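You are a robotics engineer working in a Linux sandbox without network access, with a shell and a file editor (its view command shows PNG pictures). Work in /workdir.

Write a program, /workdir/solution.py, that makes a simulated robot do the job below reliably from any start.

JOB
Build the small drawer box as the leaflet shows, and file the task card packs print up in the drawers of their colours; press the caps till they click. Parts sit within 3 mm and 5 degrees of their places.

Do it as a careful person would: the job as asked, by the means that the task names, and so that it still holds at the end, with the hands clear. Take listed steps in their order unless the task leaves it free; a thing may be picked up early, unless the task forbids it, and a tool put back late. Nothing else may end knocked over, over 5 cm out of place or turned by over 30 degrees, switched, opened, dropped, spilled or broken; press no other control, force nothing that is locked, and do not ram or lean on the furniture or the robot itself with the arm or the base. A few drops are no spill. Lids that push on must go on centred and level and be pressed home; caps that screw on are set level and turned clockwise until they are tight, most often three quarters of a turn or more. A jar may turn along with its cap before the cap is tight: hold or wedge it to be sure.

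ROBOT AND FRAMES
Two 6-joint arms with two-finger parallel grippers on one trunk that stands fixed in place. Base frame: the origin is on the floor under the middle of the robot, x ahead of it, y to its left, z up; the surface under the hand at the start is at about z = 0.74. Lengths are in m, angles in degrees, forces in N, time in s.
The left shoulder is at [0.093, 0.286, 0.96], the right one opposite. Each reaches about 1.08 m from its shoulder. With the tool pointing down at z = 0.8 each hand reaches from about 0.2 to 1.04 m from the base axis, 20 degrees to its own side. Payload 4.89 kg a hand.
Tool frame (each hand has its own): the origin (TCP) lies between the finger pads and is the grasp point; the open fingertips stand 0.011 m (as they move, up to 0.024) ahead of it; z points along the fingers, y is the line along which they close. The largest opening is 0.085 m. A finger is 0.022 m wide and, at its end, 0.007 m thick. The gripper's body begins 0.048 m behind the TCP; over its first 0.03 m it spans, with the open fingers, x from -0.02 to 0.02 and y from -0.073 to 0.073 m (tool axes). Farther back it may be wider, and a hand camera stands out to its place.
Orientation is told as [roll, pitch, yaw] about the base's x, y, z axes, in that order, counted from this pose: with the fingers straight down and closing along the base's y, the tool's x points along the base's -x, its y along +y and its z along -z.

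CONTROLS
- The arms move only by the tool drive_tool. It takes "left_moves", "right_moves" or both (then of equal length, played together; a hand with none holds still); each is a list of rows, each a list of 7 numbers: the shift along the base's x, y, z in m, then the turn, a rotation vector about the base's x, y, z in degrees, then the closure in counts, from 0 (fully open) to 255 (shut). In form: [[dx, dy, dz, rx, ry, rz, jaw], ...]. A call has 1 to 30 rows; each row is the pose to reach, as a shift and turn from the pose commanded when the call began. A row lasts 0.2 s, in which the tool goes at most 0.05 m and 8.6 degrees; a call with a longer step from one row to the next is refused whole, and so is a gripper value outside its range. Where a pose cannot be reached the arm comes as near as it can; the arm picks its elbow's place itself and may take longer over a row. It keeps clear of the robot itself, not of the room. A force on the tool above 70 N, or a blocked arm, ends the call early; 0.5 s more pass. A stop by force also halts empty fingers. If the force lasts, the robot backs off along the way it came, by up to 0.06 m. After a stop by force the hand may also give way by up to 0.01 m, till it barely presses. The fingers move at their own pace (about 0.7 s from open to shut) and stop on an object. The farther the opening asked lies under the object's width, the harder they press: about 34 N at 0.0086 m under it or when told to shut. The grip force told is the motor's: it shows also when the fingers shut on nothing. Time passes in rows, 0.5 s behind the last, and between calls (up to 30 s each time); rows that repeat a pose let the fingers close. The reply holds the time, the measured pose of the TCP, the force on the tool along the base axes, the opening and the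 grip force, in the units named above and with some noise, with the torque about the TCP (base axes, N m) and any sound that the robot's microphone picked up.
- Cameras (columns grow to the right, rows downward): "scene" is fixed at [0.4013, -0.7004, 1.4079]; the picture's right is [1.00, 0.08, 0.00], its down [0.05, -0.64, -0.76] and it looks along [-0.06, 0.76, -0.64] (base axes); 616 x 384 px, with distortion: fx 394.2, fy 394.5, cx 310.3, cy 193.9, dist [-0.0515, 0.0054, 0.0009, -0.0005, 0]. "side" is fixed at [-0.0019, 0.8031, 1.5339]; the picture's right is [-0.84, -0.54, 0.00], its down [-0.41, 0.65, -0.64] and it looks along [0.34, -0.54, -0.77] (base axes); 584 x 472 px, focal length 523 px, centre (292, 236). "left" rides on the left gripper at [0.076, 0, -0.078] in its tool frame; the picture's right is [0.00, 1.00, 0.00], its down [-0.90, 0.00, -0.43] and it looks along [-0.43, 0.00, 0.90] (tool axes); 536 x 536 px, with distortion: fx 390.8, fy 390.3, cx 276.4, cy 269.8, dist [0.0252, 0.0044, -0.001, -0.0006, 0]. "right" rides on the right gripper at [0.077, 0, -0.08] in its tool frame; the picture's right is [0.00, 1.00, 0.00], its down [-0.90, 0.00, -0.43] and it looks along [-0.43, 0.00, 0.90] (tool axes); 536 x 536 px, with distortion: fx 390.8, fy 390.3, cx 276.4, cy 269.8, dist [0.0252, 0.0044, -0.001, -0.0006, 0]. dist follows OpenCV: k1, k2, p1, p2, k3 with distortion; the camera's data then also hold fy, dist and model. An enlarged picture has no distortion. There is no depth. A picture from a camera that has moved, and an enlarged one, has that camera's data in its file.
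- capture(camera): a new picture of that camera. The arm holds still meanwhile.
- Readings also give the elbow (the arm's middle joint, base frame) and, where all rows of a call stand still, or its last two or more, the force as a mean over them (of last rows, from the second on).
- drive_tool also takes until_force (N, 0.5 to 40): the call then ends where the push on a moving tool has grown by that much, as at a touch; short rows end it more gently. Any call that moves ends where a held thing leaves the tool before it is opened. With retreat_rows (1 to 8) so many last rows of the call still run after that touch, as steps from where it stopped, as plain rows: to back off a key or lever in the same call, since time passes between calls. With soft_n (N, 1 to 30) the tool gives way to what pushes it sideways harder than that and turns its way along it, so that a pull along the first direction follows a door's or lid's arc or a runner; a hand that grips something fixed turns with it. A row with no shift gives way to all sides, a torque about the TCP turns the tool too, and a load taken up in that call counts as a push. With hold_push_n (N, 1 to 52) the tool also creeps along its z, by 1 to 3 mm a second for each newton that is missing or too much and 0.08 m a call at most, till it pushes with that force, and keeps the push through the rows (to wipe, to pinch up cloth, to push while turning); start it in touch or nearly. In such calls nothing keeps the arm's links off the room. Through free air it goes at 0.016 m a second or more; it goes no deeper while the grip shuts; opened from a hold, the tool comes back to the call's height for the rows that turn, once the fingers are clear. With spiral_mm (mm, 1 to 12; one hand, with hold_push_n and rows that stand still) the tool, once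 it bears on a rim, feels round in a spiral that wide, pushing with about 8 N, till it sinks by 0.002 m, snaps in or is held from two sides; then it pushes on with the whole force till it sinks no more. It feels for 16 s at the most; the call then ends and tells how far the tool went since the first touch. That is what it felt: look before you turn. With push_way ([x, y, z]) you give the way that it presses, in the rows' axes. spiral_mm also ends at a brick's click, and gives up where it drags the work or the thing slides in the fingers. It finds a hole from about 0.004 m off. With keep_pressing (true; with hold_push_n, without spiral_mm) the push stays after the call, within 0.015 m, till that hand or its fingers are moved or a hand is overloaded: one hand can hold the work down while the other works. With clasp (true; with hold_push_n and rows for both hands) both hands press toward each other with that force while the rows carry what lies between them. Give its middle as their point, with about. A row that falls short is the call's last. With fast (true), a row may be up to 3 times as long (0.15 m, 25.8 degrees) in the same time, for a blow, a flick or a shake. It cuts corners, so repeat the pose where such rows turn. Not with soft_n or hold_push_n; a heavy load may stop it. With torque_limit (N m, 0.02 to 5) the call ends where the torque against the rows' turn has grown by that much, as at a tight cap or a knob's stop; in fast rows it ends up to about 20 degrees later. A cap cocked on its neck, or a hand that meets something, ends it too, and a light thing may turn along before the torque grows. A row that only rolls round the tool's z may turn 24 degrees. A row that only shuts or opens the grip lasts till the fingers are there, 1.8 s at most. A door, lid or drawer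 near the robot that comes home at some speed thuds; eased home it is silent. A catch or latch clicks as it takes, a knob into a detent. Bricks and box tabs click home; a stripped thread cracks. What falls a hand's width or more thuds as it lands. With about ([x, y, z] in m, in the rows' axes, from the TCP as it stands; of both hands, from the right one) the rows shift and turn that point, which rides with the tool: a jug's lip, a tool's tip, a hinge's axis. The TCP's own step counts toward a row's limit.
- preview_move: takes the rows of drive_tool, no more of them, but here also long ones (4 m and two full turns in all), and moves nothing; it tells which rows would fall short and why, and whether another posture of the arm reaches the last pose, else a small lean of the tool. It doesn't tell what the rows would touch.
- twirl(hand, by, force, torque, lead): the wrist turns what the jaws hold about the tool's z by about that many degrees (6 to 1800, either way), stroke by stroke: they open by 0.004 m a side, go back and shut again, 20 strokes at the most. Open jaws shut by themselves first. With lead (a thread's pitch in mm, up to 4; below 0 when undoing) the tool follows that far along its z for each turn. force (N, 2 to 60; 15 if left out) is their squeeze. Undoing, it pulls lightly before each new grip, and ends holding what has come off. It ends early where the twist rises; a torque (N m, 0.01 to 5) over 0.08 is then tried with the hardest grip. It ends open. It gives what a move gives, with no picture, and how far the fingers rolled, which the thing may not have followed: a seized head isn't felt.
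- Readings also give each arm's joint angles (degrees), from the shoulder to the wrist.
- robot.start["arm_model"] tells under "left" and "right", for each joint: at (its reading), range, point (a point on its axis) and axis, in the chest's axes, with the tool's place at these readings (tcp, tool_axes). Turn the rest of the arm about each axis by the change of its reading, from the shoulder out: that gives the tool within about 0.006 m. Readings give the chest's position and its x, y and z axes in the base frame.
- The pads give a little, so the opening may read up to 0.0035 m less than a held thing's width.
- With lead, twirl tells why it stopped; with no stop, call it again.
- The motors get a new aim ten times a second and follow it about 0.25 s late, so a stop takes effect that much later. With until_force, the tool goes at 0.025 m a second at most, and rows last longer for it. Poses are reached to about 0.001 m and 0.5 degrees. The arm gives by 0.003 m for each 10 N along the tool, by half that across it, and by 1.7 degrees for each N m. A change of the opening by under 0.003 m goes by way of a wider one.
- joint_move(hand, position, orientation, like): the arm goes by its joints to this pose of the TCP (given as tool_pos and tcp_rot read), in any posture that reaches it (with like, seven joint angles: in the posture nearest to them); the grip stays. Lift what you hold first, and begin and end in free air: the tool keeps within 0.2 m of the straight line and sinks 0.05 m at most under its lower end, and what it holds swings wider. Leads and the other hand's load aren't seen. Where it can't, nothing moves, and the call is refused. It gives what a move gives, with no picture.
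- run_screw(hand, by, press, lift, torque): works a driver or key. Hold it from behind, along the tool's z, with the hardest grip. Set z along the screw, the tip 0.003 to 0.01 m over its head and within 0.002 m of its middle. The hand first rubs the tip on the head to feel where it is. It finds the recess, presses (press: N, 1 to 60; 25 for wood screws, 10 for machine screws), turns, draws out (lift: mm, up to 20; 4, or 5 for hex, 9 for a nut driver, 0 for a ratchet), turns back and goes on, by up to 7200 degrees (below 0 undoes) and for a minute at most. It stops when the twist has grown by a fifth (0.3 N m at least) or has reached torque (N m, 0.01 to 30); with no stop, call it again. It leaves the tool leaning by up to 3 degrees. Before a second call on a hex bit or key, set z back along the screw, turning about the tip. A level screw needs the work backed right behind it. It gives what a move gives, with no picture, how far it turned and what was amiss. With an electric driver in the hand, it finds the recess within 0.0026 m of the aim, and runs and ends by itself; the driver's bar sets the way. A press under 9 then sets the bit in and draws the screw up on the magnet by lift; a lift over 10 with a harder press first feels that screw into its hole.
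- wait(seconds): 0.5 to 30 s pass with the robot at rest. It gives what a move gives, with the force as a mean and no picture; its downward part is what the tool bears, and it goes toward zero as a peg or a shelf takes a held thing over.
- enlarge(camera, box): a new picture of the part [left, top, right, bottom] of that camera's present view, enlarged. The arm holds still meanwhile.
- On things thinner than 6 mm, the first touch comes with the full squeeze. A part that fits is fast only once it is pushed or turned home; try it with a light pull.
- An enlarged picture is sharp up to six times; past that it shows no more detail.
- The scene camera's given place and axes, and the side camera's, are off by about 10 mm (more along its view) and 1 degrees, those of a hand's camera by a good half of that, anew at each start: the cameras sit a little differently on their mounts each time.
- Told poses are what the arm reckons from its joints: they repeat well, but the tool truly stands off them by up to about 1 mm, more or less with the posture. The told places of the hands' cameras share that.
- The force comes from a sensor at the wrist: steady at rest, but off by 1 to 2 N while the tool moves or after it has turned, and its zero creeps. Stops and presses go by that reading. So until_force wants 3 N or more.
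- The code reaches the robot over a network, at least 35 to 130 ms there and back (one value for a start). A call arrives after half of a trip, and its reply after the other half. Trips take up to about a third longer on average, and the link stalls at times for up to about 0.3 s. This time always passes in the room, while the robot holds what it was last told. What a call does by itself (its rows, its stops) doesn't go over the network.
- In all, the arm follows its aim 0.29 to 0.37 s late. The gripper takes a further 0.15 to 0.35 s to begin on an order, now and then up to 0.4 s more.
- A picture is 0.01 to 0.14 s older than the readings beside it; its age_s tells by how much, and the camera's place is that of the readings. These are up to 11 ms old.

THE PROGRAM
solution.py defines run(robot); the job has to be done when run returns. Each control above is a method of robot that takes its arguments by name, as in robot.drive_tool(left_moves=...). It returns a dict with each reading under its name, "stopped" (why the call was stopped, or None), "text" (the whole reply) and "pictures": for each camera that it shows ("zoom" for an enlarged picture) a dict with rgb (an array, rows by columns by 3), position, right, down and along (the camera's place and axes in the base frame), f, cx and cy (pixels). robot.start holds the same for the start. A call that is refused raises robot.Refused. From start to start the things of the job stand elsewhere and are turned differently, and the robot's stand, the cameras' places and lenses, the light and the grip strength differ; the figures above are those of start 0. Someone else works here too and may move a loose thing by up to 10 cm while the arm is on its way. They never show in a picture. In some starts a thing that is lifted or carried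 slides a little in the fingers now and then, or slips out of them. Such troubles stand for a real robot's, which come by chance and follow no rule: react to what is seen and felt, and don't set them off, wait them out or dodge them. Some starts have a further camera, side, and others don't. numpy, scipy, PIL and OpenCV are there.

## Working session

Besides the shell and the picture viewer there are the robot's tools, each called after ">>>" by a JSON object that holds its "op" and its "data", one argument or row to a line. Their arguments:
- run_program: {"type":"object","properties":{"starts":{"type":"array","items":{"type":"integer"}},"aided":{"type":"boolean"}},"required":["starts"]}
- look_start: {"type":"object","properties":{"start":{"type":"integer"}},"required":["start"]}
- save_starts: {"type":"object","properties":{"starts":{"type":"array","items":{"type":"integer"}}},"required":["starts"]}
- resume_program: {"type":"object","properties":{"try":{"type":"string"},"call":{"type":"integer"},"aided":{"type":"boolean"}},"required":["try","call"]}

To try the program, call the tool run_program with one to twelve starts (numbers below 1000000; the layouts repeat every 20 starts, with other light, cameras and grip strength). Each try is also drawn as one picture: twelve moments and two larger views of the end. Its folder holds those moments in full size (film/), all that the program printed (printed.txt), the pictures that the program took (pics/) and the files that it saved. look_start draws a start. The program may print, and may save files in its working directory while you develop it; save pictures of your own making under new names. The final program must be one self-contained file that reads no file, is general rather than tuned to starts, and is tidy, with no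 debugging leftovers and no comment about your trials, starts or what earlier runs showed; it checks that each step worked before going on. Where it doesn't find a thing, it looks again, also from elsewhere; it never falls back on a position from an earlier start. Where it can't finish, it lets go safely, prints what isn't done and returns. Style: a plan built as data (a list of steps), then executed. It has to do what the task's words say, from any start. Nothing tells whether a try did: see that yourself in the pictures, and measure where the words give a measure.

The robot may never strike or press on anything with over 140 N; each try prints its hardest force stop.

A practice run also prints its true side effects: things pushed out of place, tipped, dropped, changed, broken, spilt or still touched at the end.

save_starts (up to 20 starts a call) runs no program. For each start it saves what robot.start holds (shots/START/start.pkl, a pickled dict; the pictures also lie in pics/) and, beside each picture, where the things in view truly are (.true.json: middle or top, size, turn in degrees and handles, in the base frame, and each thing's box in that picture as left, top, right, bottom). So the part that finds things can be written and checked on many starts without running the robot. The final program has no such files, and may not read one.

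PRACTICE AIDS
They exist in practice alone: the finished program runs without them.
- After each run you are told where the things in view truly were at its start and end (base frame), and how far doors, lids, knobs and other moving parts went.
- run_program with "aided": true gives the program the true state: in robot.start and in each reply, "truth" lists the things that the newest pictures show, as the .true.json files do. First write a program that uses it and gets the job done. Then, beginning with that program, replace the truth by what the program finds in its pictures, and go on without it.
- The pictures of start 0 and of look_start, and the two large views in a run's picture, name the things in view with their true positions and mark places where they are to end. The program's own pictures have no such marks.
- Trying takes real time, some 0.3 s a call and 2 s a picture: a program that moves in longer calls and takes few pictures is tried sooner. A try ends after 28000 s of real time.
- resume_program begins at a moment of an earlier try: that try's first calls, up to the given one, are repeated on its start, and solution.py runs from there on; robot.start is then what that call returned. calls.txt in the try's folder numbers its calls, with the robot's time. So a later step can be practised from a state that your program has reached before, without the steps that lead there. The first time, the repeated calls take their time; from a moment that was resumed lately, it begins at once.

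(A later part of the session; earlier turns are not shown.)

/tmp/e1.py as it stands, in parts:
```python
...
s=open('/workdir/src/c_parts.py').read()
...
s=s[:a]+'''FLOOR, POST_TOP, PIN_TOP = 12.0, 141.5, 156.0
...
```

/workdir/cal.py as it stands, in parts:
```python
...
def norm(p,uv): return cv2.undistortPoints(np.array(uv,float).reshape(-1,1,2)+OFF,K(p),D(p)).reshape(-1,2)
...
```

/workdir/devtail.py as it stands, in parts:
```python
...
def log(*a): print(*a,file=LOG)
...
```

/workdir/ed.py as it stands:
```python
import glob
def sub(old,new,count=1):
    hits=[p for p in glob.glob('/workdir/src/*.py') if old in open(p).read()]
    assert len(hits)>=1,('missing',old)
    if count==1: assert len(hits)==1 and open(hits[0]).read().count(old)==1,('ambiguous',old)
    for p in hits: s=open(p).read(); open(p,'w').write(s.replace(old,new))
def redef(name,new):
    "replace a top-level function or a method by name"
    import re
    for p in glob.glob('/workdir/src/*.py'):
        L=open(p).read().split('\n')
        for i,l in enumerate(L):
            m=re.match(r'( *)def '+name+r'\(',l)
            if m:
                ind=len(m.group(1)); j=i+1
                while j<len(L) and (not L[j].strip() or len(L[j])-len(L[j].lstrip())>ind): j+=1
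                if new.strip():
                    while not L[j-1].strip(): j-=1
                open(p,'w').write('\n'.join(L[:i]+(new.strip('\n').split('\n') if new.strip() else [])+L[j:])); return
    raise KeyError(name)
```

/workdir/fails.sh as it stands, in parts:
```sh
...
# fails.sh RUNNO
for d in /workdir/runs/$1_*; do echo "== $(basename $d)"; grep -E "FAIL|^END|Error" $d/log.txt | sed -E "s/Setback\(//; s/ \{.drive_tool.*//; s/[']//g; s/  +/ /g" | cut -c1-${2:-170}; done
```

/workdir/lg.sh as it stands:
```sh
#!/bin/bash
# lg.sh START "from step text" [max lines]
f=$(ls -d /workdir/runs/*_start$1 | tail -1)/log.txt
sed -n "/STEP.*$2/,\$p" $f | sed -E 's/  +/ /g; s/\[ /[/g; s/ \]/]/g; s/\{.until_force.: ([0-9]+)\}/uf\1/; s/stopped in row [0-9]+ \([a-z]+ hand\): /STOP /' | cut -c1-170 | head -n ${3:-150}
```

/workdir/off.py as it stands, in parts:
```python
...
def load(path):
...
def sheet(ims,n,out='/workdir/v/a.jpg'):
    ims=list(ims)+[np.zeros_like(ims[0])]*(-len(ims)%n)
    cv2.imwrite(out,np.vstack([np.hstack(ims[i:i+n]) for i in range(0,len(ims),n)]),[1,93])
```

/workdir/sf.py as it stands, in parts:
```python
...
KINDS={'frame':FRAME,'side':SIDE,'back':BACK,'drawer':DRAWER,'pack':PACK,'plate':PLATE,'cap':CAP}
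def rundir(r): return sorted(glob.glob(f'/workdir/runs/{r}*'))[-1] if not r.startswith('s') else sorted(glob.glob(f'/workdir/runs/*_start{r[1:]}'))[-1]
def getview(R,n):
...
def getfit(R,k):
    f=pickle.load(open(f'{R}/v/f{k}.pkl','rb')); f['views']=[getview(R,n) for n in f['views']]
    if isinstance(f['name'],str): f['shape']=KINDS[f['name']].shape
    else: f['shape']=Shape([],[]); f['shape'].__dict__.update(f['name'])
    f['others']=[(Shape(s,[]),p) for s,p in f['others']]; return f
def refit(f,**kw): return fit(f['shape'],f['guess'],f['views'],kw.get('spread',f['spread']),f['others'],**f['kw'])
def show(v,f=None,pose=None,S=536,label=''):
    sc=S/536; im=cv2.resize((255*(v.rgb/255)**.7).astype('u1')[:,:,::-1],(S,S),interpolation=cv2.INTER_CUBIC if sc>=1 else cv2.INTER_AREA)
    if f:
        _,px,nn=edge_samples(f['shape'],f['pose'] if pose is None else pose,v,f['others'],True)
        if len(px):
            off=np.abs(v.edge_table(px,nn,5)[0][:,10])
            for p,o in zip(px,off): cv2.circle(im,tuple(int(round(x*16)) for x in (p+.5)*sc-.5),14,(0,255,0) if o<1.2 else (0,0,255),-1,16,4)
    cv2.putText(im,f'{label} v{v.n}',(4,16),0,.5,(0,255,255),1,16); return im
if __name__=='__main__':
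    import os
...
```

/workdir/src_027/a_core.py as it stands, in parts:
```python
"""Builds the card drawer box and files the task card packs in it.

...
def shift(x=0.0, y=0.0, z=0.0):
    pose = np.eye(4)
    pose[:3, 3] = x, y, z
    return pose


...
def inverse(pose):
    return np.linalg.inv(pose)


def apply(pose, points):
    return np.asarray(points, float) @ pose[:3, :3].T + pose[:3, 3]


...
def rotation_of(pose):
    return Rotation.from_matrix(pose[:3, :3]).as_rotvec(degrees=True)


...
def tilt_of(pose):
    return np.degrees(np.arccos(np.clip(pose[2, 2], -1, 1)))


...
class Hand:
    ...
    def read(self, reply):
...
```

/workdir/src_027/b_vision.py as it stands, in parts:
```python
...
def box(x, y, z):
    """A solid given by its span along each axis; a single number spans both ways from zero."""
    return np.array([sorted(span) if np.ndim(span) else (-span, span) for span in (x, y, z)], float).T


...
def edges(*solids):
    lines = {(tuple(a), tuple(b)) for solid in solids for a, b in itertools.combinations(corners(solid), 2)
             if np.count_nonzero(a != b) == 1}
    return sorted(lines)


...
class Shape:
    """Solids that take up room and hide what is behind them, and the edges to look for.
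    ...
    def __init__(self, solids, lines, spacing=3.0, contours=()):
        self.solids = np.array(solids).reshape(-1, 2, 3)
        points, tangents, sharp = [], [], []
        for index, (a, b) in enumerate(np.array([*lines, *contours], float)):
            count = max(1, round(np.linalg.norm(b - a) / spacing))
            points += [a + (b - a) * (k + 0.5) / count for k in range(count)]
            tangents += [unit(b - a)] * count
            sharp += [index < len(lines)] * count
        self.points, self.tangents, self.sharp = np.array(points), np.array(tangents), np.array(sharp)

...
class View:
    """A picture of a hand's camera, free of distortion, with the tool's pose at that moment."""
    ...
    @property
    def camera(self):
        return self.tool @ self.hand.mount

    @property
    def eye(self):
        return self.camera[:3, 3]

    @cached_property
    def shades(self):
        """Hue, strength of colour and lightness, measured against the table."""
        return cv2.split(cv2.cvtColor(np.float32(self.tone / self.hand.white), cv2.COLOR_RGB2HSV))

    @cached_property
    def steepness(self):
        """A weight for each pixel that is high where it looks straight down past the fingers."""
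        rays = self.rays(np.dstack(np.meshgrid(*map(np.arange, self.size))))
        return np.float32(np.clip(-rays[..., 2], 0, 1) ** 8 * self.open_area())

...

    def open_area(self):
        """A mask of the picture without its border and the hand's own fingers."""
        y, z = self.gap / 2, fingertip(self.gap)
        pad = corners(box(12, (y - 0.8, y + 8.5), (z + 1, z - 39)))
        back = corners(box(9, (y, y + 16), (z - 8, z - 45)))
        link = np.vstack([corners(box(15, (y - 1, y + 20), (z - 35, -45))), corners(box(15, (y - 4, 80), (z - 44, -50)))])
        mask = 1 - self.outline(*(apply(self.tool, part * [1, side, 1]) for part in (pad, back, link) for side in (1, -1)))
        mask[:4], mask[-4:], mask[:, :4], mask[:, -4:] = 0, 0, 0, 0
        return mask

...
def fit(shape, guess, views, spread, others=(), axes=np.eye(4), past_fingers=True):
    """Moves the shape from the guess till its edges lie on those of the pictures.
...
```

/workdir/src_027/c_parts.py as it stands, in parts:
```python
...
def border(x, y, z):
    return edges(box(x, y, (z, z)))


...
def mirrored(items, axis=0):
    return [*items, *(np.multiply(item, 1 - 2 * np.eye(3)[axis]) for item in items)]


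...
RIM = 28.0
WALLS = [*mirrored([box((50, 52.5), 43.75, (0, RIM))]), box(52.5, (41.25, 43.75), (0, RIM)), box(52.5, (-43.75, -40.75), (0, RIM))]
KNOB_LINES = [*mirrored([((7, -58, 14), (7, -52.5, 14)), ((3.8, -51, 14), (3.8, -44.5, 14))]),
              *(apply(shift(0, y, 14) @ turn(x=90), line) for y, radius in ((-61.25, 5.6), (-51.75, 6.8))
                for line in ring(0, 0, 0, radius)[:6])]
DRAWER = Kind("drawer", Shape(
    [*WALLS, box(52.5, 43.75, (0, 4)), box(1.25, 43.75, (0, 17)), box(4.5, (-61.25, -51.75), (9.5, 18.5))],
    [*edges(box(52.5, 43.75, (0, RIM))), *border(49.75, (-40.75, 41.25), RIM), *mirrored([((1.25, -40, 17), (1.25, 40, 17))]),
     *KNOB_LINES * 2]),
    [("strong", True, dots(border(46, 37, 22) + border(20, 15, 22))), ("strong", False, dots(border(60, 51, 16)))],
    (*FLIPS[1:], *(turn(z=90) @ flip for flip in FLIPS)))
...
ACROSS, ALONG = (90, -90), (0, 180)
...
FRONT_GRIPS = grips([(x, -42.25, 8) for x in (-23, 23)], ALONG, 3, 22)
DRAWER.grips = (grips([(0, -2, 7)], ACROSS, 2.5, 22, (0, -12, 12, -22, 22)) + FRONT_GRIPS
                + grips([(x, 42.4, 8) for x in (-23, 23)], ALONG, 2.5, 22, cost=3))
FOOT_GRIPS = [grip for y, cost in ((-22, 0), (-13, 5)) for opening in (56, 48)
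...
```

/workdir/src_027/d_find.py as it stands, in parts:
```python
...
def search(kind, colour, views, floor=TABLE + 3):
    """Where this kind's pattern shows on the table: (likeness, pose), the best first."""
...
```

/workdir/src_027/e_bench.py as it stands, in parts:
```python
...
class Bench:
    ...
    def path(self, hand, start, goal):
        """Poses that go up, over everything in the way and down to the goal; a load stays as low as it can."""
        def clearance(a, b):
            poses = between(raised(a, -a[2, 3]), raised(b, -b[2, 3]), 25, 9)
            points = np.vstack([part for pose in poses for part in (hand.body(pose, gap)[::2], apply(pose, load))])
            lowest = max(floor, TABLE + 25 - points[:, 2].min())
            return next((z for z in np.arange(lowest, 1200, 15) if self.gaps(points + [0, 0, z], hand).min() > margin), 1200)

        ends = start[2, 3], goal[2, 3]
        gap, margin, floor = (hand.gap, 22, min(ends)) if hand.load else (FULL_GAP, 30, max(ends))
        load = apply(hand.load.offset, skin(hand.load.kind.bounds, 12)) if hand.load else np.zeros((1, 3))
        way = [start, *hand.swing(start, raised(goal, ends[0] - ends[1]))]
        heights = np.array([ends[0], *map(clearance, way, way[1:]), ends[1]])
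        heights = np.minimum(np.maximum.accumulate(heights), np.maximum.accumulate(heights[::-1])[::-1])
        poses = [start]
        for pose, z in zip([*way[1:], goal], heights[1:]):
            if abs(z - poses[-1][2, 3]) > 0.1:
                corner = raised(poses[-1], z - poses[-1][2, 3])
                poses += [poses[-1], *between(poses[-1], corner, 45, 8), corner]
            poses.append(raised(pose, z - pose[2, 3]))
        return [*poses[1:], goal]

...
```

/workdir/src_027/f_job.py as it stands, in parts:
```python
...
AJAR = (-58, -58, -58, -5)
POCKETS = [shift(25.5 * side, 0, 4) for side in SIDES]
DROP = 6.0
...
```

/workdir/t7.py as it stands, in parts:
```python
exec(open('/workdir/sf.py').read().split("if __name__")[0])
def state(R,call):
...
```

View /workdir/v/a.jpg

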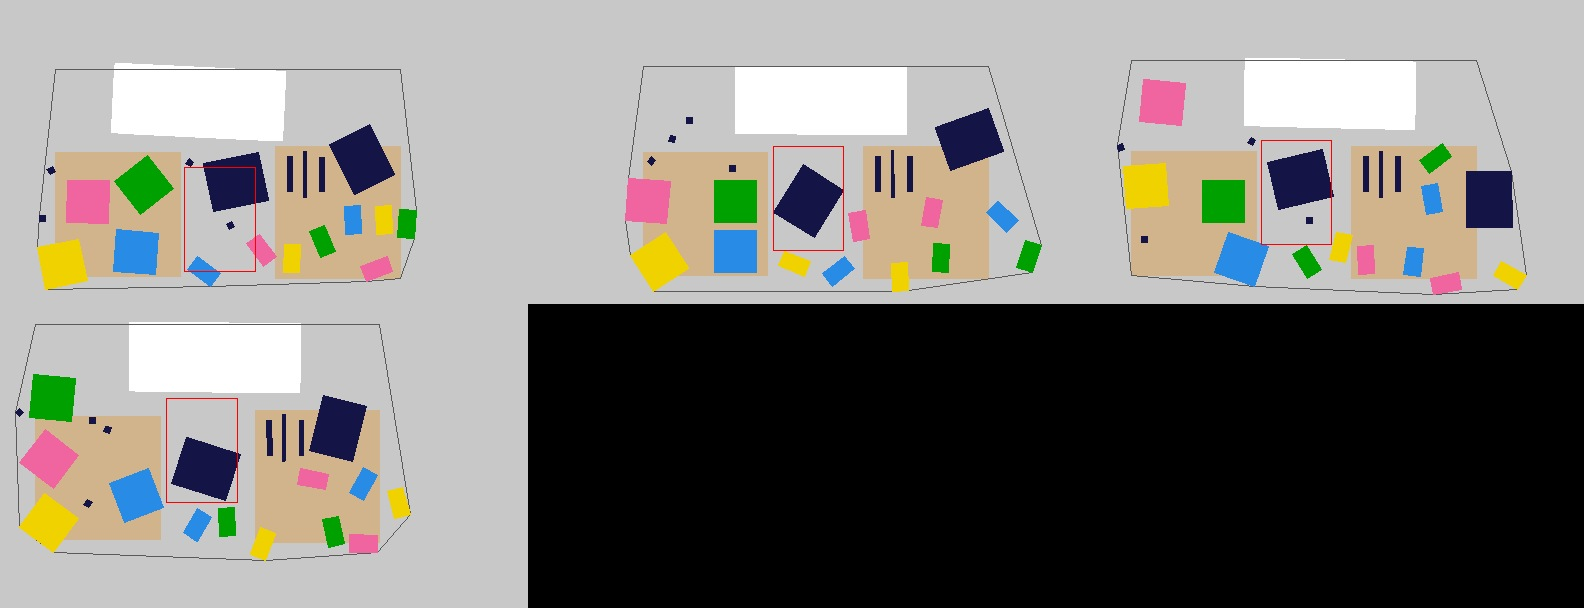

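```bash
cd /workdir && sed -i "s#def rundir(r): return sorted(glob.glob(f'/workdir/runs/{r}\*'))\[-1\]#def rundir(r): return sorted(glob.glob(f'/workdir/runs/{r}*'))[0]#" sf.py && cat > held.py <<'EOF'
# held.py kindword runs...: true tilt of held things at check_load
import sys,re,glob,pickle
exec(open('/workdir/sf.py').read().split("if __name__")[0])
for R in sorted(sum((glob.glob(f'/workdir/runs/{r}*') for r in sys.argv[2:]),[])):
    seen=set()
    for l in open(R+'/log.txt'):
        m=re.search(r'fit(\d+) measure '+sys.argv[1]+r' v\[(\d+)\] (.*) at \[(.*)\]',l)
        if m and m[2] not in seen:
            seen.add(m[2]); at=np.array(m[4].split(),float); d=pickle.load(open(f'{R}/v/{m[2]}.pkl','rb')); f=pickle.load(open(f'{R}/v/f{m[1]}.pkl','rb'))
            X=[x for x in d['truth'] or [] if sys.argv[1] in x['name'] and ('frame' in x['name'])==(sys.argv[1]=='frame')]
            if not X: continue
            c=apply(f['guess'],KINDS[sys.argv[1]].middle); x=min(X,key=lambda x:np.linalg.norm(np.array(x['centre'])*1000-c))
            g=inverse(f['guess'])@d['pose']
            print(R[14:],m[1],re.sub(' +',' ',m[3]),'grip',np.round(g[:3,3]),'cam',np.round(g[:3,0],1),'TRUE tilt',x['tilt'],round(tilt_of(f['guess'])),np.round((np.array(x['centre'])*1000-c)@f['guess'][:3,:3],1))
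EOF
python3 held.py drawer 025 026 027; S=530 python3 sf.py 027_start1 229 337 374
```

```text
025_start13 213 s=1.00 n=71 d=[ 0.6 0. 0.9 0.1 -0.4 -0.1] grip [-17. -42.  33.] cam [-1.   0.   0.2] TRUE tilt 0 0 [-0.7  0.4  1.2]
025_start2 233 s=0.71 n=103 d=[-0.3 0.1 -1.1 0.1 0.9 0.1] grip [ 18. -42.  33.] cam [-1.  -0.  -0.2] TRUE tilt 0 0 [-0.2  0.1  0.7]
026_start1 200 s=0.89 n=202 d=[ 0. 0. 0.2 0.4 -0.2 -0.1] grip [ 0. -2. 31.] cam [-0. -1. -0.] TRUE tilt 0 0 [1.2 0.3 0.6]
026_start1 213 s=0.77 n=115 d=[-1. -0. -2.1 -0.3 -0.8 -0.1] grip [ 18. -42.  33.] cam [-1.  -0.  -0.2] TRUE tilt 3 1 [ 0.4 17.4 -1.5]
026_start13 228 s=1.00 n=72 d=[ 1.3 0. -1.1 -0.1 1.2 -0.1] grip [-18. -42.  33.] cam [-1.  -0.   0.2] TRUE tilt 4 0 [ 0.2 17.6 -1.8]
026_start2 240 s=0.85 n=120 d=[-0.1 0.3 -1.5 0.3 1. 0. ] grip [ 18. -42.  33.] cam [-1.   0.  -0.2] TRUE tilt 0 0 [0.2 0.3 0.1]
026_start2 394 s=0.78 n=134 d=[ 0.5 -0.2 -1.5 -0.3 -0.4 -0. ] grip [ 23. -42.  32.] cam [-1. -0. -0.] TRUE tilt 0 0 [-0.3 17.6  0.4]
026_start4 171 s=0.98 n=196 d=[ 0. -0.3 -3.9 -1.8 -0.2 0. ] grip [-0. -2. 31.] cam [-0.  1. -0.] TRUE tilt 2 0 [ 0.2 17.  -4. ]
026_start5 225 s=1.00 n=63 d=[ 0.6 0.1 0.1 0.2 -0.4 0.2] grip [-17. -42.  33.] cam [-1.  -0.   0.2] TRUE tilt 0 0 [ 0.3 17.3  0.9]
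026_start7 171 s=0.97 n=192 d=[ 0. 0.1 -0.5 -0.3 0. -0.1] grip [ 0. -2. 31.] cam [-0.  1. -0.] TRUE tilt 1 0 [-0.1 17.6  0.4]
027_start1 229 s=1.00 n=59 d=[ 1.2 -0.2 -0.1 -0.2 1. -0.2] grip [-18. -42.  33.] cam [-1.  -0.   0.2] TRUE tilt 4 0 [ 0.9 -0.3 -2.4]
027_start1 337 s=0.87 n=123 d=[-0.6 0.2 -1.4 0. 1.4 -0.2] grip [ 18. -42.  33.] cam [-1.  -0.  -0.2] TRUE tilt 0 0 [ 0.7  0.4 -0.5]
027_start1 374 s=0.93 n=110 d=[-0.3 0.2 -1.3 -0. 0.3 -0.1] grip [ 12. -42.  32.] cam [-0.9 -0.  -0.4] TRUE tilt 1 0 [1.  0.6 0.3]
027_start1 426 s=0.89 n=74 d=[-0.3 0. 0.9 -0.3 0.7 -0.4] grip [23. 42. 32.] cam [ 1. -0. -0.] TRUE tilt 2 1 [-0.5 17.8  0.6]
027_start13 262 s=0.88 n=149 d=[ 0.9 -0.2 -2.3 0. -0.6 -0.2] grip [ 17. -42.  33.] cam [-1.   0.  -0.2] TRUE tilt 0 0 [-0.9  0.4  0.2]
027_start2 253 s=1.00 n=61 d=[ 0.3 -0. -0.4 -0.1 0.1 -0.1] grip [-18. -42.  33.] cam [-1.  -0.   0.2] TRUE tilt 0 0 [ 0.5 -0.4  0.1]
027_start2 276 s=0.94 n=48 d=[ 0.4 0.1 1.1 -0. -0.4 0.1] grip [-23. -42.  32.] cam [-1.  0. -0.] TRUE tilt 0 0 [0.8 0.7 1.2]
027_start3 219 s=1.00 n=66 d=[-0.3 0.2 1.2 0.4 -0.2 0.1] grip [-18. -42.  33.] cam [-1.   0.   0.2] TRUE tilt 0 0 [-0.7  0.4  0.4]
027_start3 242 s=0.91 n=151 d=[-0.7 0.4 -0.4 0.7 1.2 0.2] grip [ 23. -42.  32.] cam [-1.  0. -0.] TRUE tilt 1 0 [-0.   0.5  0.4]
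027_start3 279 s=0.98 n=54 d=[ 0.1 0.3 1.1 0.5 -0.1 0.4] grip [-23. -42.  32.] cam [-1.  0. -0.] TRUE tilt 1 0 [ 1.   0.5 -0.1]
027_start3 310 s=0.98 n=54 d=[-0.2 0.4 1.1 0.5 -0.3 0.5] grip [-23. -42.  32.] cam [-1. -0. -0.] TRUE tilt 0 0 [ 0.1  0.3 -0.1]
027_start5 236 s=1.00 n=63 d=[ 0.1 0. -0.1 -0. -0.2 -0.1] grip [-18. -42.  33.] cam [-1.  -0.   0.2] TRUE tilt 0 0 [0.5 0.7 0.7]
027_start5 259 s=1.00 n=97 d=[-0.4 0.1 0.2 0.1 -0.2 -0.1] grip [ 17. -42.  33.] cam [ 1.  -0.   0.2] TRUE tilt 0 0 [-0.2  0.6  0.8]
027_start8 267 s=1.00 n=57 d=[ 0.5 -0.1 0.1 -0.1 0.6 0. ] grip [-18. -42.  33.] cam [-1.  -0.   0.2] TRUE tilt 3 0 [ 0.3  0.2 -1.1]
027_start8 399 s=0.90 n=130 d=[-0.1 0. -2.8 0.1 -1.3 -0.1] grip [ 18. -42.  33.] cam [-1.  -0.  -0.2] TRUE tilt 3 0 [-0.8  0.2 -1. ]
027_start8 450 s=0.94 n=186 d=[-1. -0.1 -2.7 -0.3 1.9 0. ] grip [-23. -42.  32.] cam [ 1. -0. -0.] TRUE tilt 0 0 [-0.  1.  0.]
```

View /workdir/v/a.jpg

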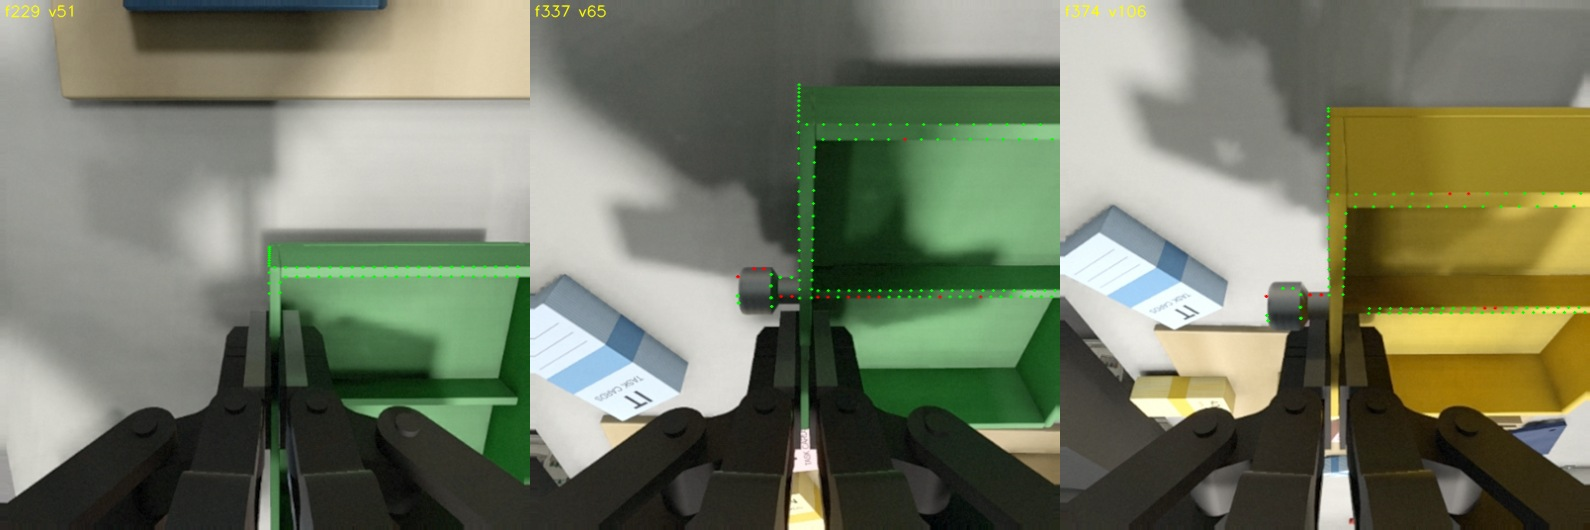

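```bash
cd /workdir && cat > /tmp/t.py <<'EOF'
import sys,re,glob,pickle
exec(open('/workdir/sf.py').read().split("if __name")[0])
_oa=View.open_area
def oa(s):
    _,st,li=s.shades
    m=_oa(s)|cv2.erode(np.uint8((st>0.3)&(st*li>0.06)),np.ones((9,9),np.uint8)); m[:4],m[-4:],m[:,:4],m[:,-4:]=0,0,0,0; return m
View.open_area=oa
L0=[*edges(box(52.5, 43.75, (0, RIM))), *border(49.75, (-40.75, 41.25), RIM), *mirrored([((1.25, -40, 17), (1.25, 40, 17))]), *KNOB_LINES * 2]
S1=Shape(DRAWER.shape.solids,L0+mirrored(border((1.25,50),(-40.75,41.25),4)))
ims=[]
for R in sorted(glob.glob('/workdir/runs/027*')):
    seen=set()
    for l in open(R+'/log.txt'):
        m=re.search(r'fit(\d+) measure drawer v\[(\d+)\] (.*) at \[(.*)\]',l)
        if m and m[2] not in seen:
            seen.add(m[2]); f=getfit(R,int(m[1])); v=f['views'][0]
            X=[x for x in v.truth if 'card drawer' in x['name']]; c=apply(f['guess'],DRAWER.middle); x=min(X,key=lambda x:np.linalg.norm(np.array(x['centre'])*1000-c))
            out=''
            for S in (DRAWER.shape,S1):
                f['shape']=S; r=refit(f,spread=(2,.4,2,.7,4,.7)); e=inverse(f['guess'])@r.pose; out+=f' | {r.support:.2f} {r.count} {np.round(apply(e,DRAWER.middle)-DRAWER.middle,1)[::2]} roll {rotation_of(e)[1]:.1f}'
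            print(R[18:],m[1],'TRUE',x['tilt'],np.round((np.array(x['centre'])*1000-c)@f['guess'][:3,:3],1)[::2],out)
            f['pose']=r.pose; ims.append(show(v,f,S=530,label=m[1]))
sheet([ims[k] for k in (0,1,2,5,9,10)],3)
EOF
python3 /tmp/t.py
```

```text
start1 229 TRUE 4 [ 0.9 -2.4]  | 0.99 100 [-0.1 -2.7] roll 5.1 | 0.94 128 [ 0.5 -3.4] roll 4.4
start1 337 TRUE 0 [ 0.7 -0.5]  | 0.80 156 [-0.8 -0.7] roll 1.9 | 0.69 206 [ 1.1 -2.2] roll -0.7
start1 374 TRUE 1 [1.  0.3]  | 0.74 167 [-0.5 -1. ] roll 0.2 | 0.72 215 [-0.2 -1.3] roll -1.8
start1 426 TRUE 2 [-0.5  0.6]  | 0.84 126 [-0.8 -0.9] roll 0.4 | 0.82 129 [-0.8 -0.9] roll 0.4
start13 262 TRUE 0 [-0.9  0.2]  | 0.83 187 [-1.1 -0.4] roll 1.2 | 0.72 250 [-0.  -0.5] roll -0.4
start2 253 TRUE 0 [0.5 0.1]  | 0.98 99 [ 0.1 -1.1] roll 1.0 | 0.92 127 [ 0.2 -1.3] roll 0.7
start2 276 TRUE 0 [0.8 1.2]  | 0.92 106 [-0.7  0.1] roll 1.6 | 0.78 144 [-0.  -0.4] roll 1.2
start3 219 TRUE 0 [-0.7  0.4]  | 0.99 106 [-0.8 -0.2] roll 1.5 | 0.90 137 [-0.1 -1.1] roll 0.7
start3 242 TRUE 1 [-0.   0.4]  | 0.91 175 [ 0.5 -1.7] roll -1.3 | 0.88 230 [ 0.3 -1.3] roll -0.7
start3 279 TRUE 1 [ 1.  -0.1]  | 0.98 102 [-0.4 -0.7] roll 1.8 | 0.85 142 [ 0.4 -1.4] roll 1.4
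start3 310 TRUE 0 [ 0.1 -0.1]  | 0.97 102 [-0.6 -0.6] roll 1.5 | 0.85 139 [-0.2 -0.9] roll 1.2
start5 236 TRUE 0 [0.5 0.7]  | 0.99 104 [-0.2 -1. ] roll 0.8 | 0.88 137 [-0.1 -1.2] roll 0.6
start5 259 TRUE 0 [-0.2  0.8]  | 0.94 154 [-0.7 -1.3] roll -0.5 | 0.89 195 [-0.7 -1.1] roll -0.4
start8 267 TRUE 3 [ 0.3 -1.1]  | 0.99 98 [-0.5 -2.4] roll 4.0 | 0.88 144 [-0.  -2.9] roll 3.5
start8 399 TRUE 3 [-0.8 -1. ]  | 0.85 169 [-0.2 -3. ] roll -1.6 | 0.79 230 [ 0.5 -3.1] roll -3.3
start8 450 TRUE 0 [-0.  0.]  | 0.91 223 [-0.5 -2.6] roll 2.0 | 0.87 264 [-0.6 -2.8] roll 1.8
```

View /workdir/v/a.jpg

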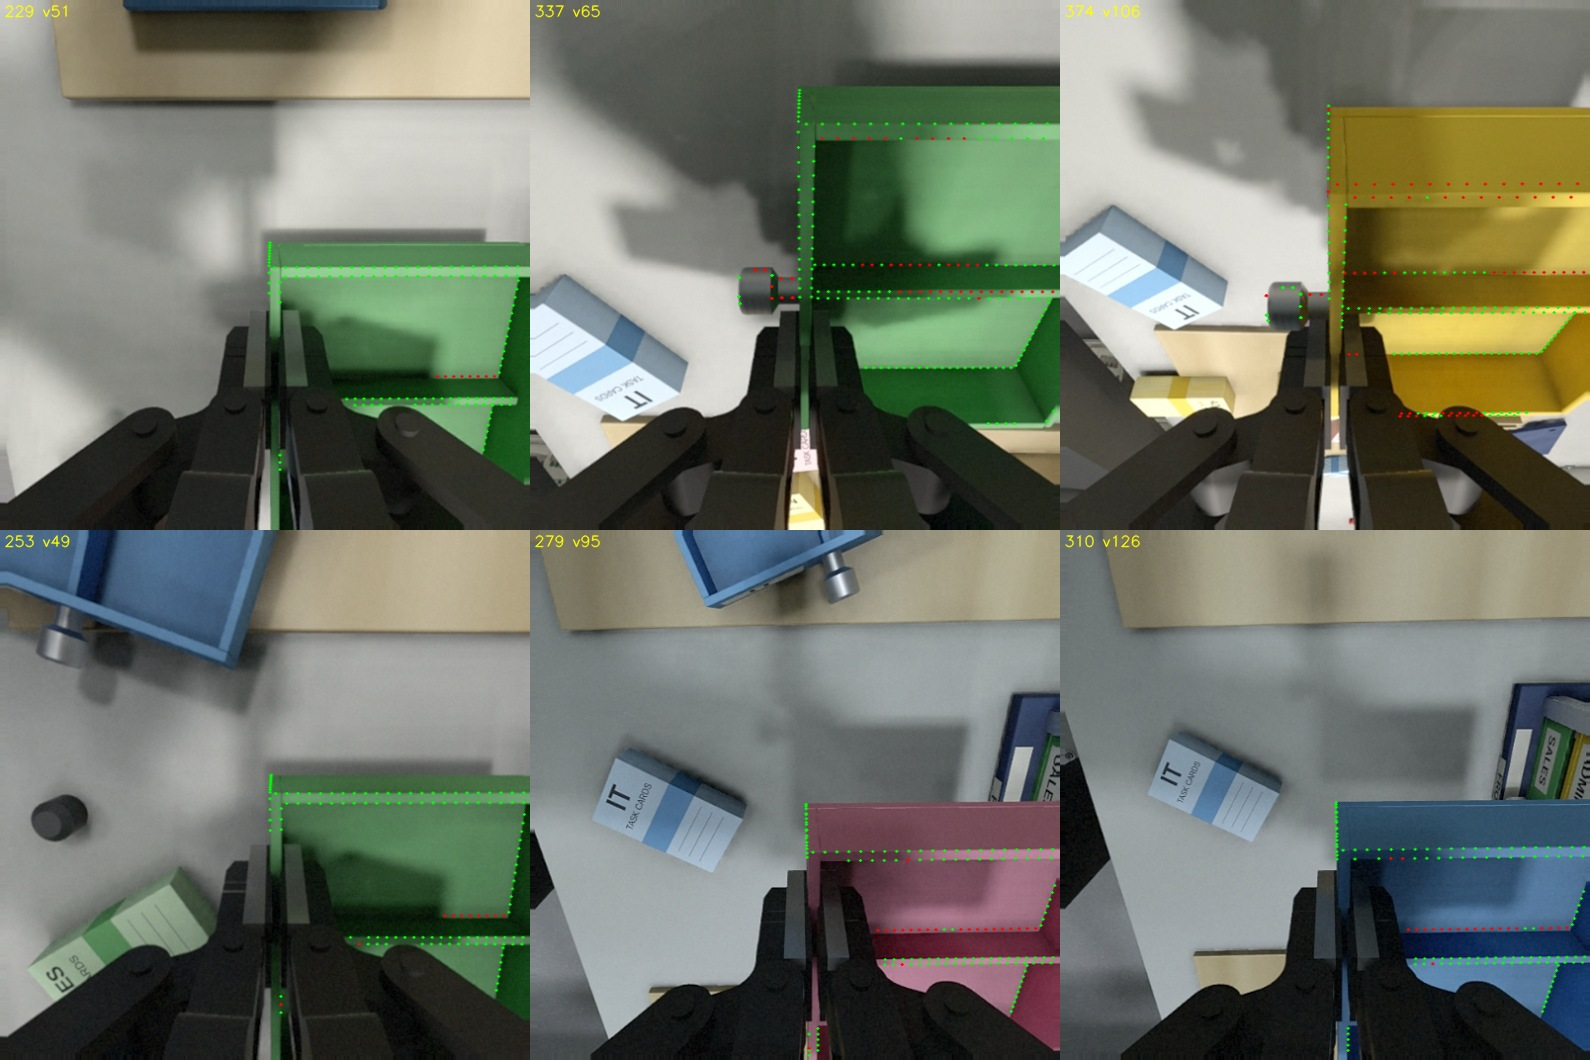

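```bash
cd /workdir && cat > /tmp/e.py <<'EOF'
import sys; sys.path.insert(0,'/workdir')
from ed import *
sub('self.solids = np.array(solids).reshape(-1, 2, 3)','self.solids = np.sort(np.reshape(solids, (-1, 2, 3)), axis=1)')
EOF
python3 /tmp/e.py; cat > /tmp/t3.py <<'EOF'
exec(open('/tmp/t.py').read().split("L0=")[0])
F=[]
for R in sorted(glob.glob('/workdir/runs/027*')):
    seen=set()
    for l in open(R+'/log.txt'):
        if 'FAIL shut' in l or 'in the way' in l: break
        m=re.search(r'fit(\d+) (measure|close_look) drawer v\[(\d+)\]',l)
        if m and m[3] not in seen: seen.add(m[3]); F.append(getfit(R,int(m[1])))
for f in F:
    v=f['views'][0]; m=v.open_area(); v.open_area=lambda m=m:m
def shape(p):
    fl,dh,dw,ix,yf,yb,ox,rim,oy=p
    W=[*mirrored([box((ix, ox), oy, (0, rim))]), box(ox, (yb, oy), (0, rim)), box(ox, (-oy, -yf), (0, rim))]
    return Shape([*W, box(ox, oy, (0, fl)), box(dw, oy, (0, dh)), box(4.5, (-61.25, -51.75), (9.5, 18.5))],
      [*edges(box(ox, oy, (0, rim))), *border(ix, (-yf, yb), rim), *mirrored([((dw, -40, dh), (dw, 40, dh))]), *KNOB_LINES * 2]+mirrored(border((dw,ix),(-yf,yb),fl)))
def score(p):
    S=shape(p); return np.mean([fit(S,f['pose'],f['views'],f['spread'],f['others'],**f['kw']).support for f in F[::2]])
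p=np.array([4,17,1.25,49.75,40.75,41.25,52.5,28,43.75]); print(len(F),score(p))
for k,st in ((0,.5),(1,.5),(2,.25),(3,.25),(4,.25),(5,.25),(0,.25),(1,.25)):
    D=np.array([-2,-1,0,1,2])*st; s=[score(p+np.eye(9)[k]*d) for d in D]; print(k,p[k]+D,np.round(s,3)*100,flush=True); p[k]+=D[np.argmax(s)]
print(p)
EOF
python3 /tmp/t3.py
```

```text
28 0.8283984584636591
0 [3.  3.5 4.  4.5 5. ] [78.6 80.3 82.8 85.3 85.4]
1 [16.  16.5 17.  17.5 18. ] [85.8 86.9 85.4 80.6 77.5]
2 [0.75 1.   1.25 1.5  1.75] [75.8 78.9 86.9 89.6 84.3]
3 [49.25 49.5  49.75 50.   50.25] [86.3 90.  89.6 87.5 79.4]
4 [40.25 40.5  40.75 41.   41.25] [84.7 88.6 90.  89.5 87.7]
5 [40.75 41.   41.25 41.5  41.75] [91.4 90.9 90.  89.5 88.8]
0 [4.5  4.75 5.   5.25 5.5 ] [92.3 92.8 91.4 89.9 87.7]
1 [16.   16.25 16.5  16.75 17.  ] [93.1 93.1 92.8 89.7 86.2]
[ 4.75 16.25  1.5  49.5  40.75 40.75 52.5  28.   43.75]
```

```bash
cd /workdir && cat > /tmp/e.py <<'EOF'
import sys; sys.path.insert(0,'/workdir')
from ed import *
sub('''WALLS = [*mirrored([box((50, 52.5), 43.75, (0, RIM))]), box(52.5, (41.25, 43.75), (0, RIM)), box(52.5, (-43.75, -40.75), (0, RIM))]''',
'''WALLS = mirrored([box((49.5, 52.5), 43.75, (0, RIM))]) + mirrored([box(52.5, (40.75, 43.75), (0, RIM))], 1)''')
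sub('''box(52.5, 43.75, (0, 4)), box(1.25, 43.75, (0, 17))''','''box(52.5, 43.75, (0, 4.7)), box(1.5, 43.75, (0, 16.25))''')
sub('''*border(49.75, (-40.75, 41.25), RIM), *mirrored([((1.25, -40, 17), (1.25, 40, 17))]),
     *KNOB_LINES * 2]),''','''*border(49.5, 40.75, RIM), *mirrored([((1.5, -40, 16.25), (1.5, 40, 16.25))]),
     *mirrored(border((1.5, 49.5), 40.75, 4.7)), *KNOB_LINES * 2]),''')
sub('ACROSS, 2.5, 22','ACROSS, 3, 22'); sub('(x, 42.4, 8) for x in (-23, 23)], ALONG, 2.5','(x, 42.25, 8) for x in (-23, 23)], ALONG, 3')
sub('shift(25.5 * side, 0, 4)','shift(25.5 * side, 0, 4.5)')
sub('''    def open_area(self):
        """A mask of the picture without its border and the hand's own fingers."""''','''    @cached_property
    def open_area(self):
        """A mask of the picture without its border and the hand's own fingers, which have no colour."""''')
sub('''        mask[:4], mask[-4:]''','''        _, strength, light = self.shades
        mask |= cv2.erode(np.uint8((strength > 0.3) & (strength * light > 0.06)), np.ones((9, 9), np.uint8))
        mask[:4], mask[-4:]''')
sub('open_area()','open_area',0)
EOF
python3 /tmp/e.py; grep -n "white" src/*.py | cut -c1-140
```

```text
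src/a_core.py:129:        self.white = np.ones(3)
src/b_vision.py:83:        return cv2.split(cv2.cvtColor(np.float32(self.tone / self.hand.white), cv2.COLOR_RGB2HSV))
src/c_parts.py:86:    [("navy", True, patch(64, (-42, 54), 10, 12)), ("white", True, patch(40, (-54, -53), 10)),
src/d_find.py:27:    if tint == "white":
src/f_job.py:224:        hand.white = table_colour(own)
```

```bash
cd /workdir && cat > /tmp/e.py <<'EOF'
import sys; sys.path.insert(0,'/workdir')
from ed import *
sub('''        _, strength, light = self.shades
        mask |= cv2.erode(np.uint8((strength > 0.3) & (strength * light > 0.06)), np.ones((9, 9), np.uint8))
''','''        coloured = np.ptp(self.tone, axis=2) > np.maximum(0.35 * self.tone.max(axis=2), 14)
        mask |= cv2.erode(np.uint8(coloured), np.ones((9, 9), np.uint8))
''')
EOF
python3 /tmp/e.py; cat > /tmp/t.py <<'EOF'
import sys,re,glob,pickle
exec(open('/workdir/sf.py').read().split("if __name")[0])
for R in sorted(glob.glob('/workdir/runs/027*')):
    seen=set()
    for l in open(R+'/log.txt'):
        m=re.search(r'fit(\d+) measure drawer v\[(\d+)\] (.*) at \[(.*)\]',l)
        if m and m[2] not in seen:
            seen.add(m[2]); f=getfit(R,int(m[1])); v=f['views'][0]
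            X=[x for x in v.truth if 'card drawer' in x['name']]; c=apply(f['guess'],DRAWER.middle); x=min(X,key=lambda x:np.linalg.norm(np.array(x['centre'])*1000-c))
            r=refit(f); e=inverse(f['guess'])@r.pose
            print(R[18:],m[1],'TRUE',x['tilt'],np.round((np.array(x['centre'])*1000-c)@f['guess'][:3,:3],1)[::2],f' | {r.support:.2f} {r.count} {np.round(apply(e,DRAWER.middle)-DRAWER.middle,1)[::2]} rot {np.round(rotation_of(e),1)}')
EOF
python3 /tmp/t.py; grep -h "SEAT file" runs/027*/log.txt | sed -E 's/  +/ /g'; ./lg.sh 1 "file yellow pack 2" 50 | grep -v route | sed -n 23,30p | cut -c1-140; python3 held.py pack 027_start1 027_start8| cut -c1-150;  ./lg.sh 8 "slide in side panel 1" 60 | grep -E "fit|STOP" | cut -c1-100 | head -12
```

```text
start1 229 TRUE 4 [ 0.9 -2.4]  | 0.87 155 [ 0.7 -2.9] rot [ 0.   3.6 -0.1]
start1 337 TRUE 0 [ 0.7 -0.5]  | 0.88 224 [ 0.3 -1.1] rot [-0.1 -0.  -0.2]
start1 374 TRUE 1 [1.  0.3]  | 0.86 227 [ 0.6 -1.1] rot [ 0.  -0.8 -0.1]
start1 426 TRUE 2 [-0.5  0.6]  | 0.85 124 [-0.7 -0.3] rot [-0.7  0.6 -0.4]
start13 262 TRUE 0 [-0.9  0.2]  | 0.92 280 [-0.2 -0.4] rot [ 0.3 -0.3  0. ]
start2 253 TRUE 0 [0.5 0.1]  | 0.99 139 [ 0.4 -0.9] rot [ 0.3 -0.1  0. ]
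start2 276 TRUE 0 [0.8 1.2]  | 0.92 169 [ 0.8 -0.3] rot [ 0.3 -0.2  0.1]
start3 219 TRUE 0 [-0.7  0.4]  | 0.94 158 [ 0.1 -0.8] rot [ 0.3 -0.1  0.1]
start3 242 TRUE 1 [-0.   0.4]  | 0.90 250 [-0.2 -0. ] rot [ 0.4  0.3 -0.1]
start3 279 TRUE 1 [ 1.  -0.1]  | 0.98 156 [ 1.1 -1.1] rot [0.2 0.3 0.2]
start3 310 TRUE 0 [ 0.1 -0.1]  | 0.98 166 [ 0.5 -0.7] rot [0.3 0.1 0.2]
start5 236 TRUE 0 [0.5 0.7]  | 1.00 159 [-0.1 -0.2] rot [-0.1 -0.  -0.1]
start5 259 TRUE 0 [-0.2  0.8]  | 0.97 191 [-0.5 -0.1] rot [ 0.1 -0.1 -0.1]
start8 267 TRUE 3 [ 0.3 -1.1]  | 0.95 169 [ 0.  -2.2] rot [0.  2.8 0.1]
start8 399 TRUE 3 [-0.8 -1. ]  | 0.89 245 [ 0.  -2.4] rot [ 0.  -2.6 -0. ]
start8 450 TRUE 0 [-0.  0.]  | 0.92 264 [ 0.2 -0.8] rot [-0. -0.  0.]
 SEAT file green pack 2 [-26.1 2. 4.3 -0.1 0.1 -0.7]
 SEAT file yellow pack 1 [25. 0.4 4.2 -0.2 -0.1 -1. ]
 SEAT file green pack 1 [26.4 0.8 5. -0.3 -0.1 -0.2]
 SEAT file green pack 2 [-25.7 1.4 4.4 -0.1 0.1 0.2]
 SEAT file yellow pack 1 [25.6 -0.4 5.3 -0.8 0.1 0.2]
 SEAT file yellow pack 2 [-25.4 -0.6 4.7 -0.3 0. -0.4]
 SEAT file green pack 1 [25.4 1.4 3.9 1.2 -0.1 -0.5]
 SEAT file green pack 2 [-25.5 0.7 3.4 -0.1 -0.2 0.4]
 SEAT file yellow pack 1 [24.4 0.4 4.3 -0.2 0.1 -0.3]
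 SEAT file yellow pack 2 [-25.7 0.8 4.6 -0.5 -0.1 -0.3]
 SEAT file pink pack 2 [-25.8 0.4 4.2 -0.1 -0.1 0.2]
 SEAT file blue pack 1 [25.2 0.6 4.6 -0.5 -0. -0.5]
 SEAT file blue pack 2 [-25.2 0.5 4.4 -0.4 0.2 -0.1]
 SEAT file green pack 1 [25.6 0.2 4.4 -0.3 -0.3 0.2]
 SEAT file green pack 2 [-24.9 1.8 4.2 -0.1 0.3 1.3]
 SEAT file yellow pack 1 [23.6 1.4 4.2 -0.3 -0.1 -1.4]
 SEAT file yellow pack 2 [-25. 0.5 4.1 -0.2 0.3 -0.1]
 SEAT file green pack 1 [25.5 0.9 3.4 0.3 -0.1 0.5]
 SEAT file green pack 2 [-25.5 0.7 4.3 -0. 0. 0.1]
 SEAT file yellow pack 1 [24.7 -0.4 4.9 -0.8 0.1 -0.1]
 SEAT file yellow pack 2 [-24.8 -0.3 4.4 -0.3 0.1 0.4]
 fit390 measure pack v[120] s=0.95 n=142 d=[-0. -0. -0. 0. 0.1 0.] at [398.6 22. 832.9]
 fit391 file_pack drawer v[120] s=0.94 n=120 d=[0.2 -0. 0. 0. 0.4 0.3] at [439.2 -1.5 783.4]
 #529 file_pack r [430.9 23.1 870.4] F[-0.7 -0.2 -0.4] g40.0 
 #530 file_pack r [431.6 23.1 864.9] F[0.6 0.4 -0.3] g40.0 uf6 STOP the force on the tool changed by as much as was asked; the 
 #531 file_pack r [431.4 23.2 864.1] F[-0.4 -0.3 -0.7] g40.0 uf4 STOP the force on the tool changed by as much as was asked; the 
 FAIL file yellow pack 2 : Setback('the yellow drawer is in the way of the pack') ['file_pack:1695', 'lose:1318']
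STEP free the hands t=1428 cpu=188 call=531
 #534 put_back r [286.6 -246.6 775.2] F[0.5 0. 0.1] g40.0 uf8 STOP the force on the tool changed by as much as was asked; the 
027_start1 224 s=1.00 n=144 d=[-0. -0.1 0.2 0. -0.1 -0.5] grip [-0.  0. 27.] cam [-0.  1. -0.] TRUE tilt 0 0 [-0.8  0.1 -0.3]
027_start1 348 s=1.00 n=149 d=[ 0. 0.2 -0. -0.1 -0.1 0.2] grip [ 0.  5. 27.] cam [-0.  -1.   0.2] TRUE tilt 0 0 [-0.2 -0.   0.3]
027_start1 352 s=0.99 n=141 d=[ 0.1 -0.1 0.6 -0.2 -0.1 0. ] grip [ -0. -27.  30.] cam [-0.  -1.  -0.2] TRUE tilt 14 14 [-0.3  0.2  0.2]
027_start1 363 s=1.00 n=143 d=[-0. -0.2 0.3 -0.2 0.1 0. ] grip [ -0. -32.  29.] cam [-0.  -0.9 -0.4] TRUE tilt 17 17 [-0.3 -0.2 -0.2]
027_start1 380 s=0.99 n=143 d=[-0. -0.1 0.4 -0.4 -0.2 0.1] grip [  0. -27.  30.] cam [-0.  -1.  -0.2] TRUE tilt 13 13 [ 0.2 -0.1  0.4]
027_start1 386 s=0.99 n=148 d=[ 0. 0. -0.3 0.5 -0.1 0. ] grip [-0.  5. 27.] cam [-0.  -1.   0.2] TRUE tilt 1 0 [ 0.2  0.1 -0.5]
027_start1 390 s=0.95 n=142 d=[-0. -0. -0. 0. 0.1 0. ] grip [ -0. -13.  30.] cam [-0. -1. -0.] TRUE tilt 13 13 [ 0.  -0.6  0.2]
027_start13 211 s=1.00 n=137 d=[ 0.1 0.3 0.2 -0.3 0.1 0.1] grip [-0. -0. 27.] cam [ 0.  1. -0.] TRUE tilt 0 0 [ 0.7  1.  -0.1]
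027_start13 268 s=1.00 n=141 d=[ 0.1 -0. 0.6 0.4 -0.4 -0.1] grip [ 0. 27. 27.] cam [-0.   1.  -0.2] TRUE tilt 0 0 [0.8 0.7 0.2]
027_start13 272 s=0.99 n=143 d=[-0.2 -0.6 -1.4 -2.1 0.1 0.2] grip [  0. -27.  30.] cam [ 0.  -1.  -0.2] TRUE tilt 16 14 [-0.3 -0.4 -1.6]
027_start8 208 s=1.00 n=145 d=[-0. -0.1 -0.7 0.1 0.2 -0. ] grip [ 0. -0. 27.] cam [-0.  1. -0.] TRUE tilt 0 0 [-0.4 -0.1 -0.2]
027_start8 405 s=0.98 n=121 d=[ 0. 0.2 -1. -0.4 0.1 -0.1] grip [ -0. -32.  30.] cam [-0.   0.9  0.4] TRUE tilt 15 15 [ 0.1  0.5 -0.1]
027_start8 411 s=0.99 n=142 d=[-0.1 -0. -0.6 -0.1 -0.2 0.4] grip [ -0. -32.  30.] cam [-0.  -0.9 -0.4] TRUE tilt 18 18 [0.4 0.8 0.2]
027_start8 461 s=0.99 n=144 d=[-0. -0.4 -0.1 -0.1 0. -0. ] grip [ -0. -27.  30.] cam [-0.  -1.  -0.2] TRUE tilt 12 12 [-0.2 -0.7  0.3]
027_start8 467 s=0.97 n=141 d=[ 0. -0.1 -0.5 -0.3 0.3 -0.3] grip [  0. -27.  30.] cam [-0.  -1.  -0.2] TRUE tilt 12 12 [ 0.3  1.1 -0.1]
 fit220 close_look side v[37] s=0.94 n=367 d=[0.5 0.2 -0.1 -0.2 -0.1 0.] at [634.5 -49.3 745.2]
 fit221 stays side v[38] s=0.87 n=342 d=[-0.1 0.3 0.2 0.1 0.1 -0.] at [634.2 -49.3 745.4]
 fit222 measure side v[39] s=0.82 n=181 d=[0.1 -2.1 -2.8 -0.4 0. -0.7] at [568. 93.9 909.1]
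 fit223 measure side v[39] s=0.92 n=209 d=[-0.3 -36.3 3.7 -11.5 0.1 0.3] at [571. 94.4 893.]
 fit224 measure side v[39] s=0.85 n=191 d=[-0.4 -30.2 0. -10.7 0.1 0.5] at [571.7 94.4 902.4]
 fit225 measure side v[39] s=0.92 n=197 d=[-0.4 -13.1 -3.4 -3.1 0.2 0.4] at [569. 94.4 902.4]
 fit226 measure side v[39] s=0.89 n=200 d=[-0.3 -26.8 3.8 -8.7 0.1 0.5] at [574.4 94.4 900.7]
 fit227 measure side v[39] s=0.90 n=219 d=[-0.2 -30.1 2.8 -10.8 0.1 0.2] at [571.3 94.3 893.1]
 fit228 measure side v[39] s=0.86 n=199 d=[-0.2 -12.4 -0.9 -1.8 0.1 0.] at [569.5 94.3 892.9]
 fit229 measure side v[39] s=0.85 n=180 d=[0.1 -23.6 1.6 -9.7 -0. -0.2] at [572. 93.9 911.2]
 fit230 measure side v[39] s=0.85 n=176 d=[0. -4.6 0.9 -0.3 0.1 -0.2] at [571.5 94. 912.7]
 fit231 measure side v[39] s=0.90 n=195 d=[-0.5 -2.7 -0.7 0.5 0.1 0.8] at [573.4 94.6 905.1]
```

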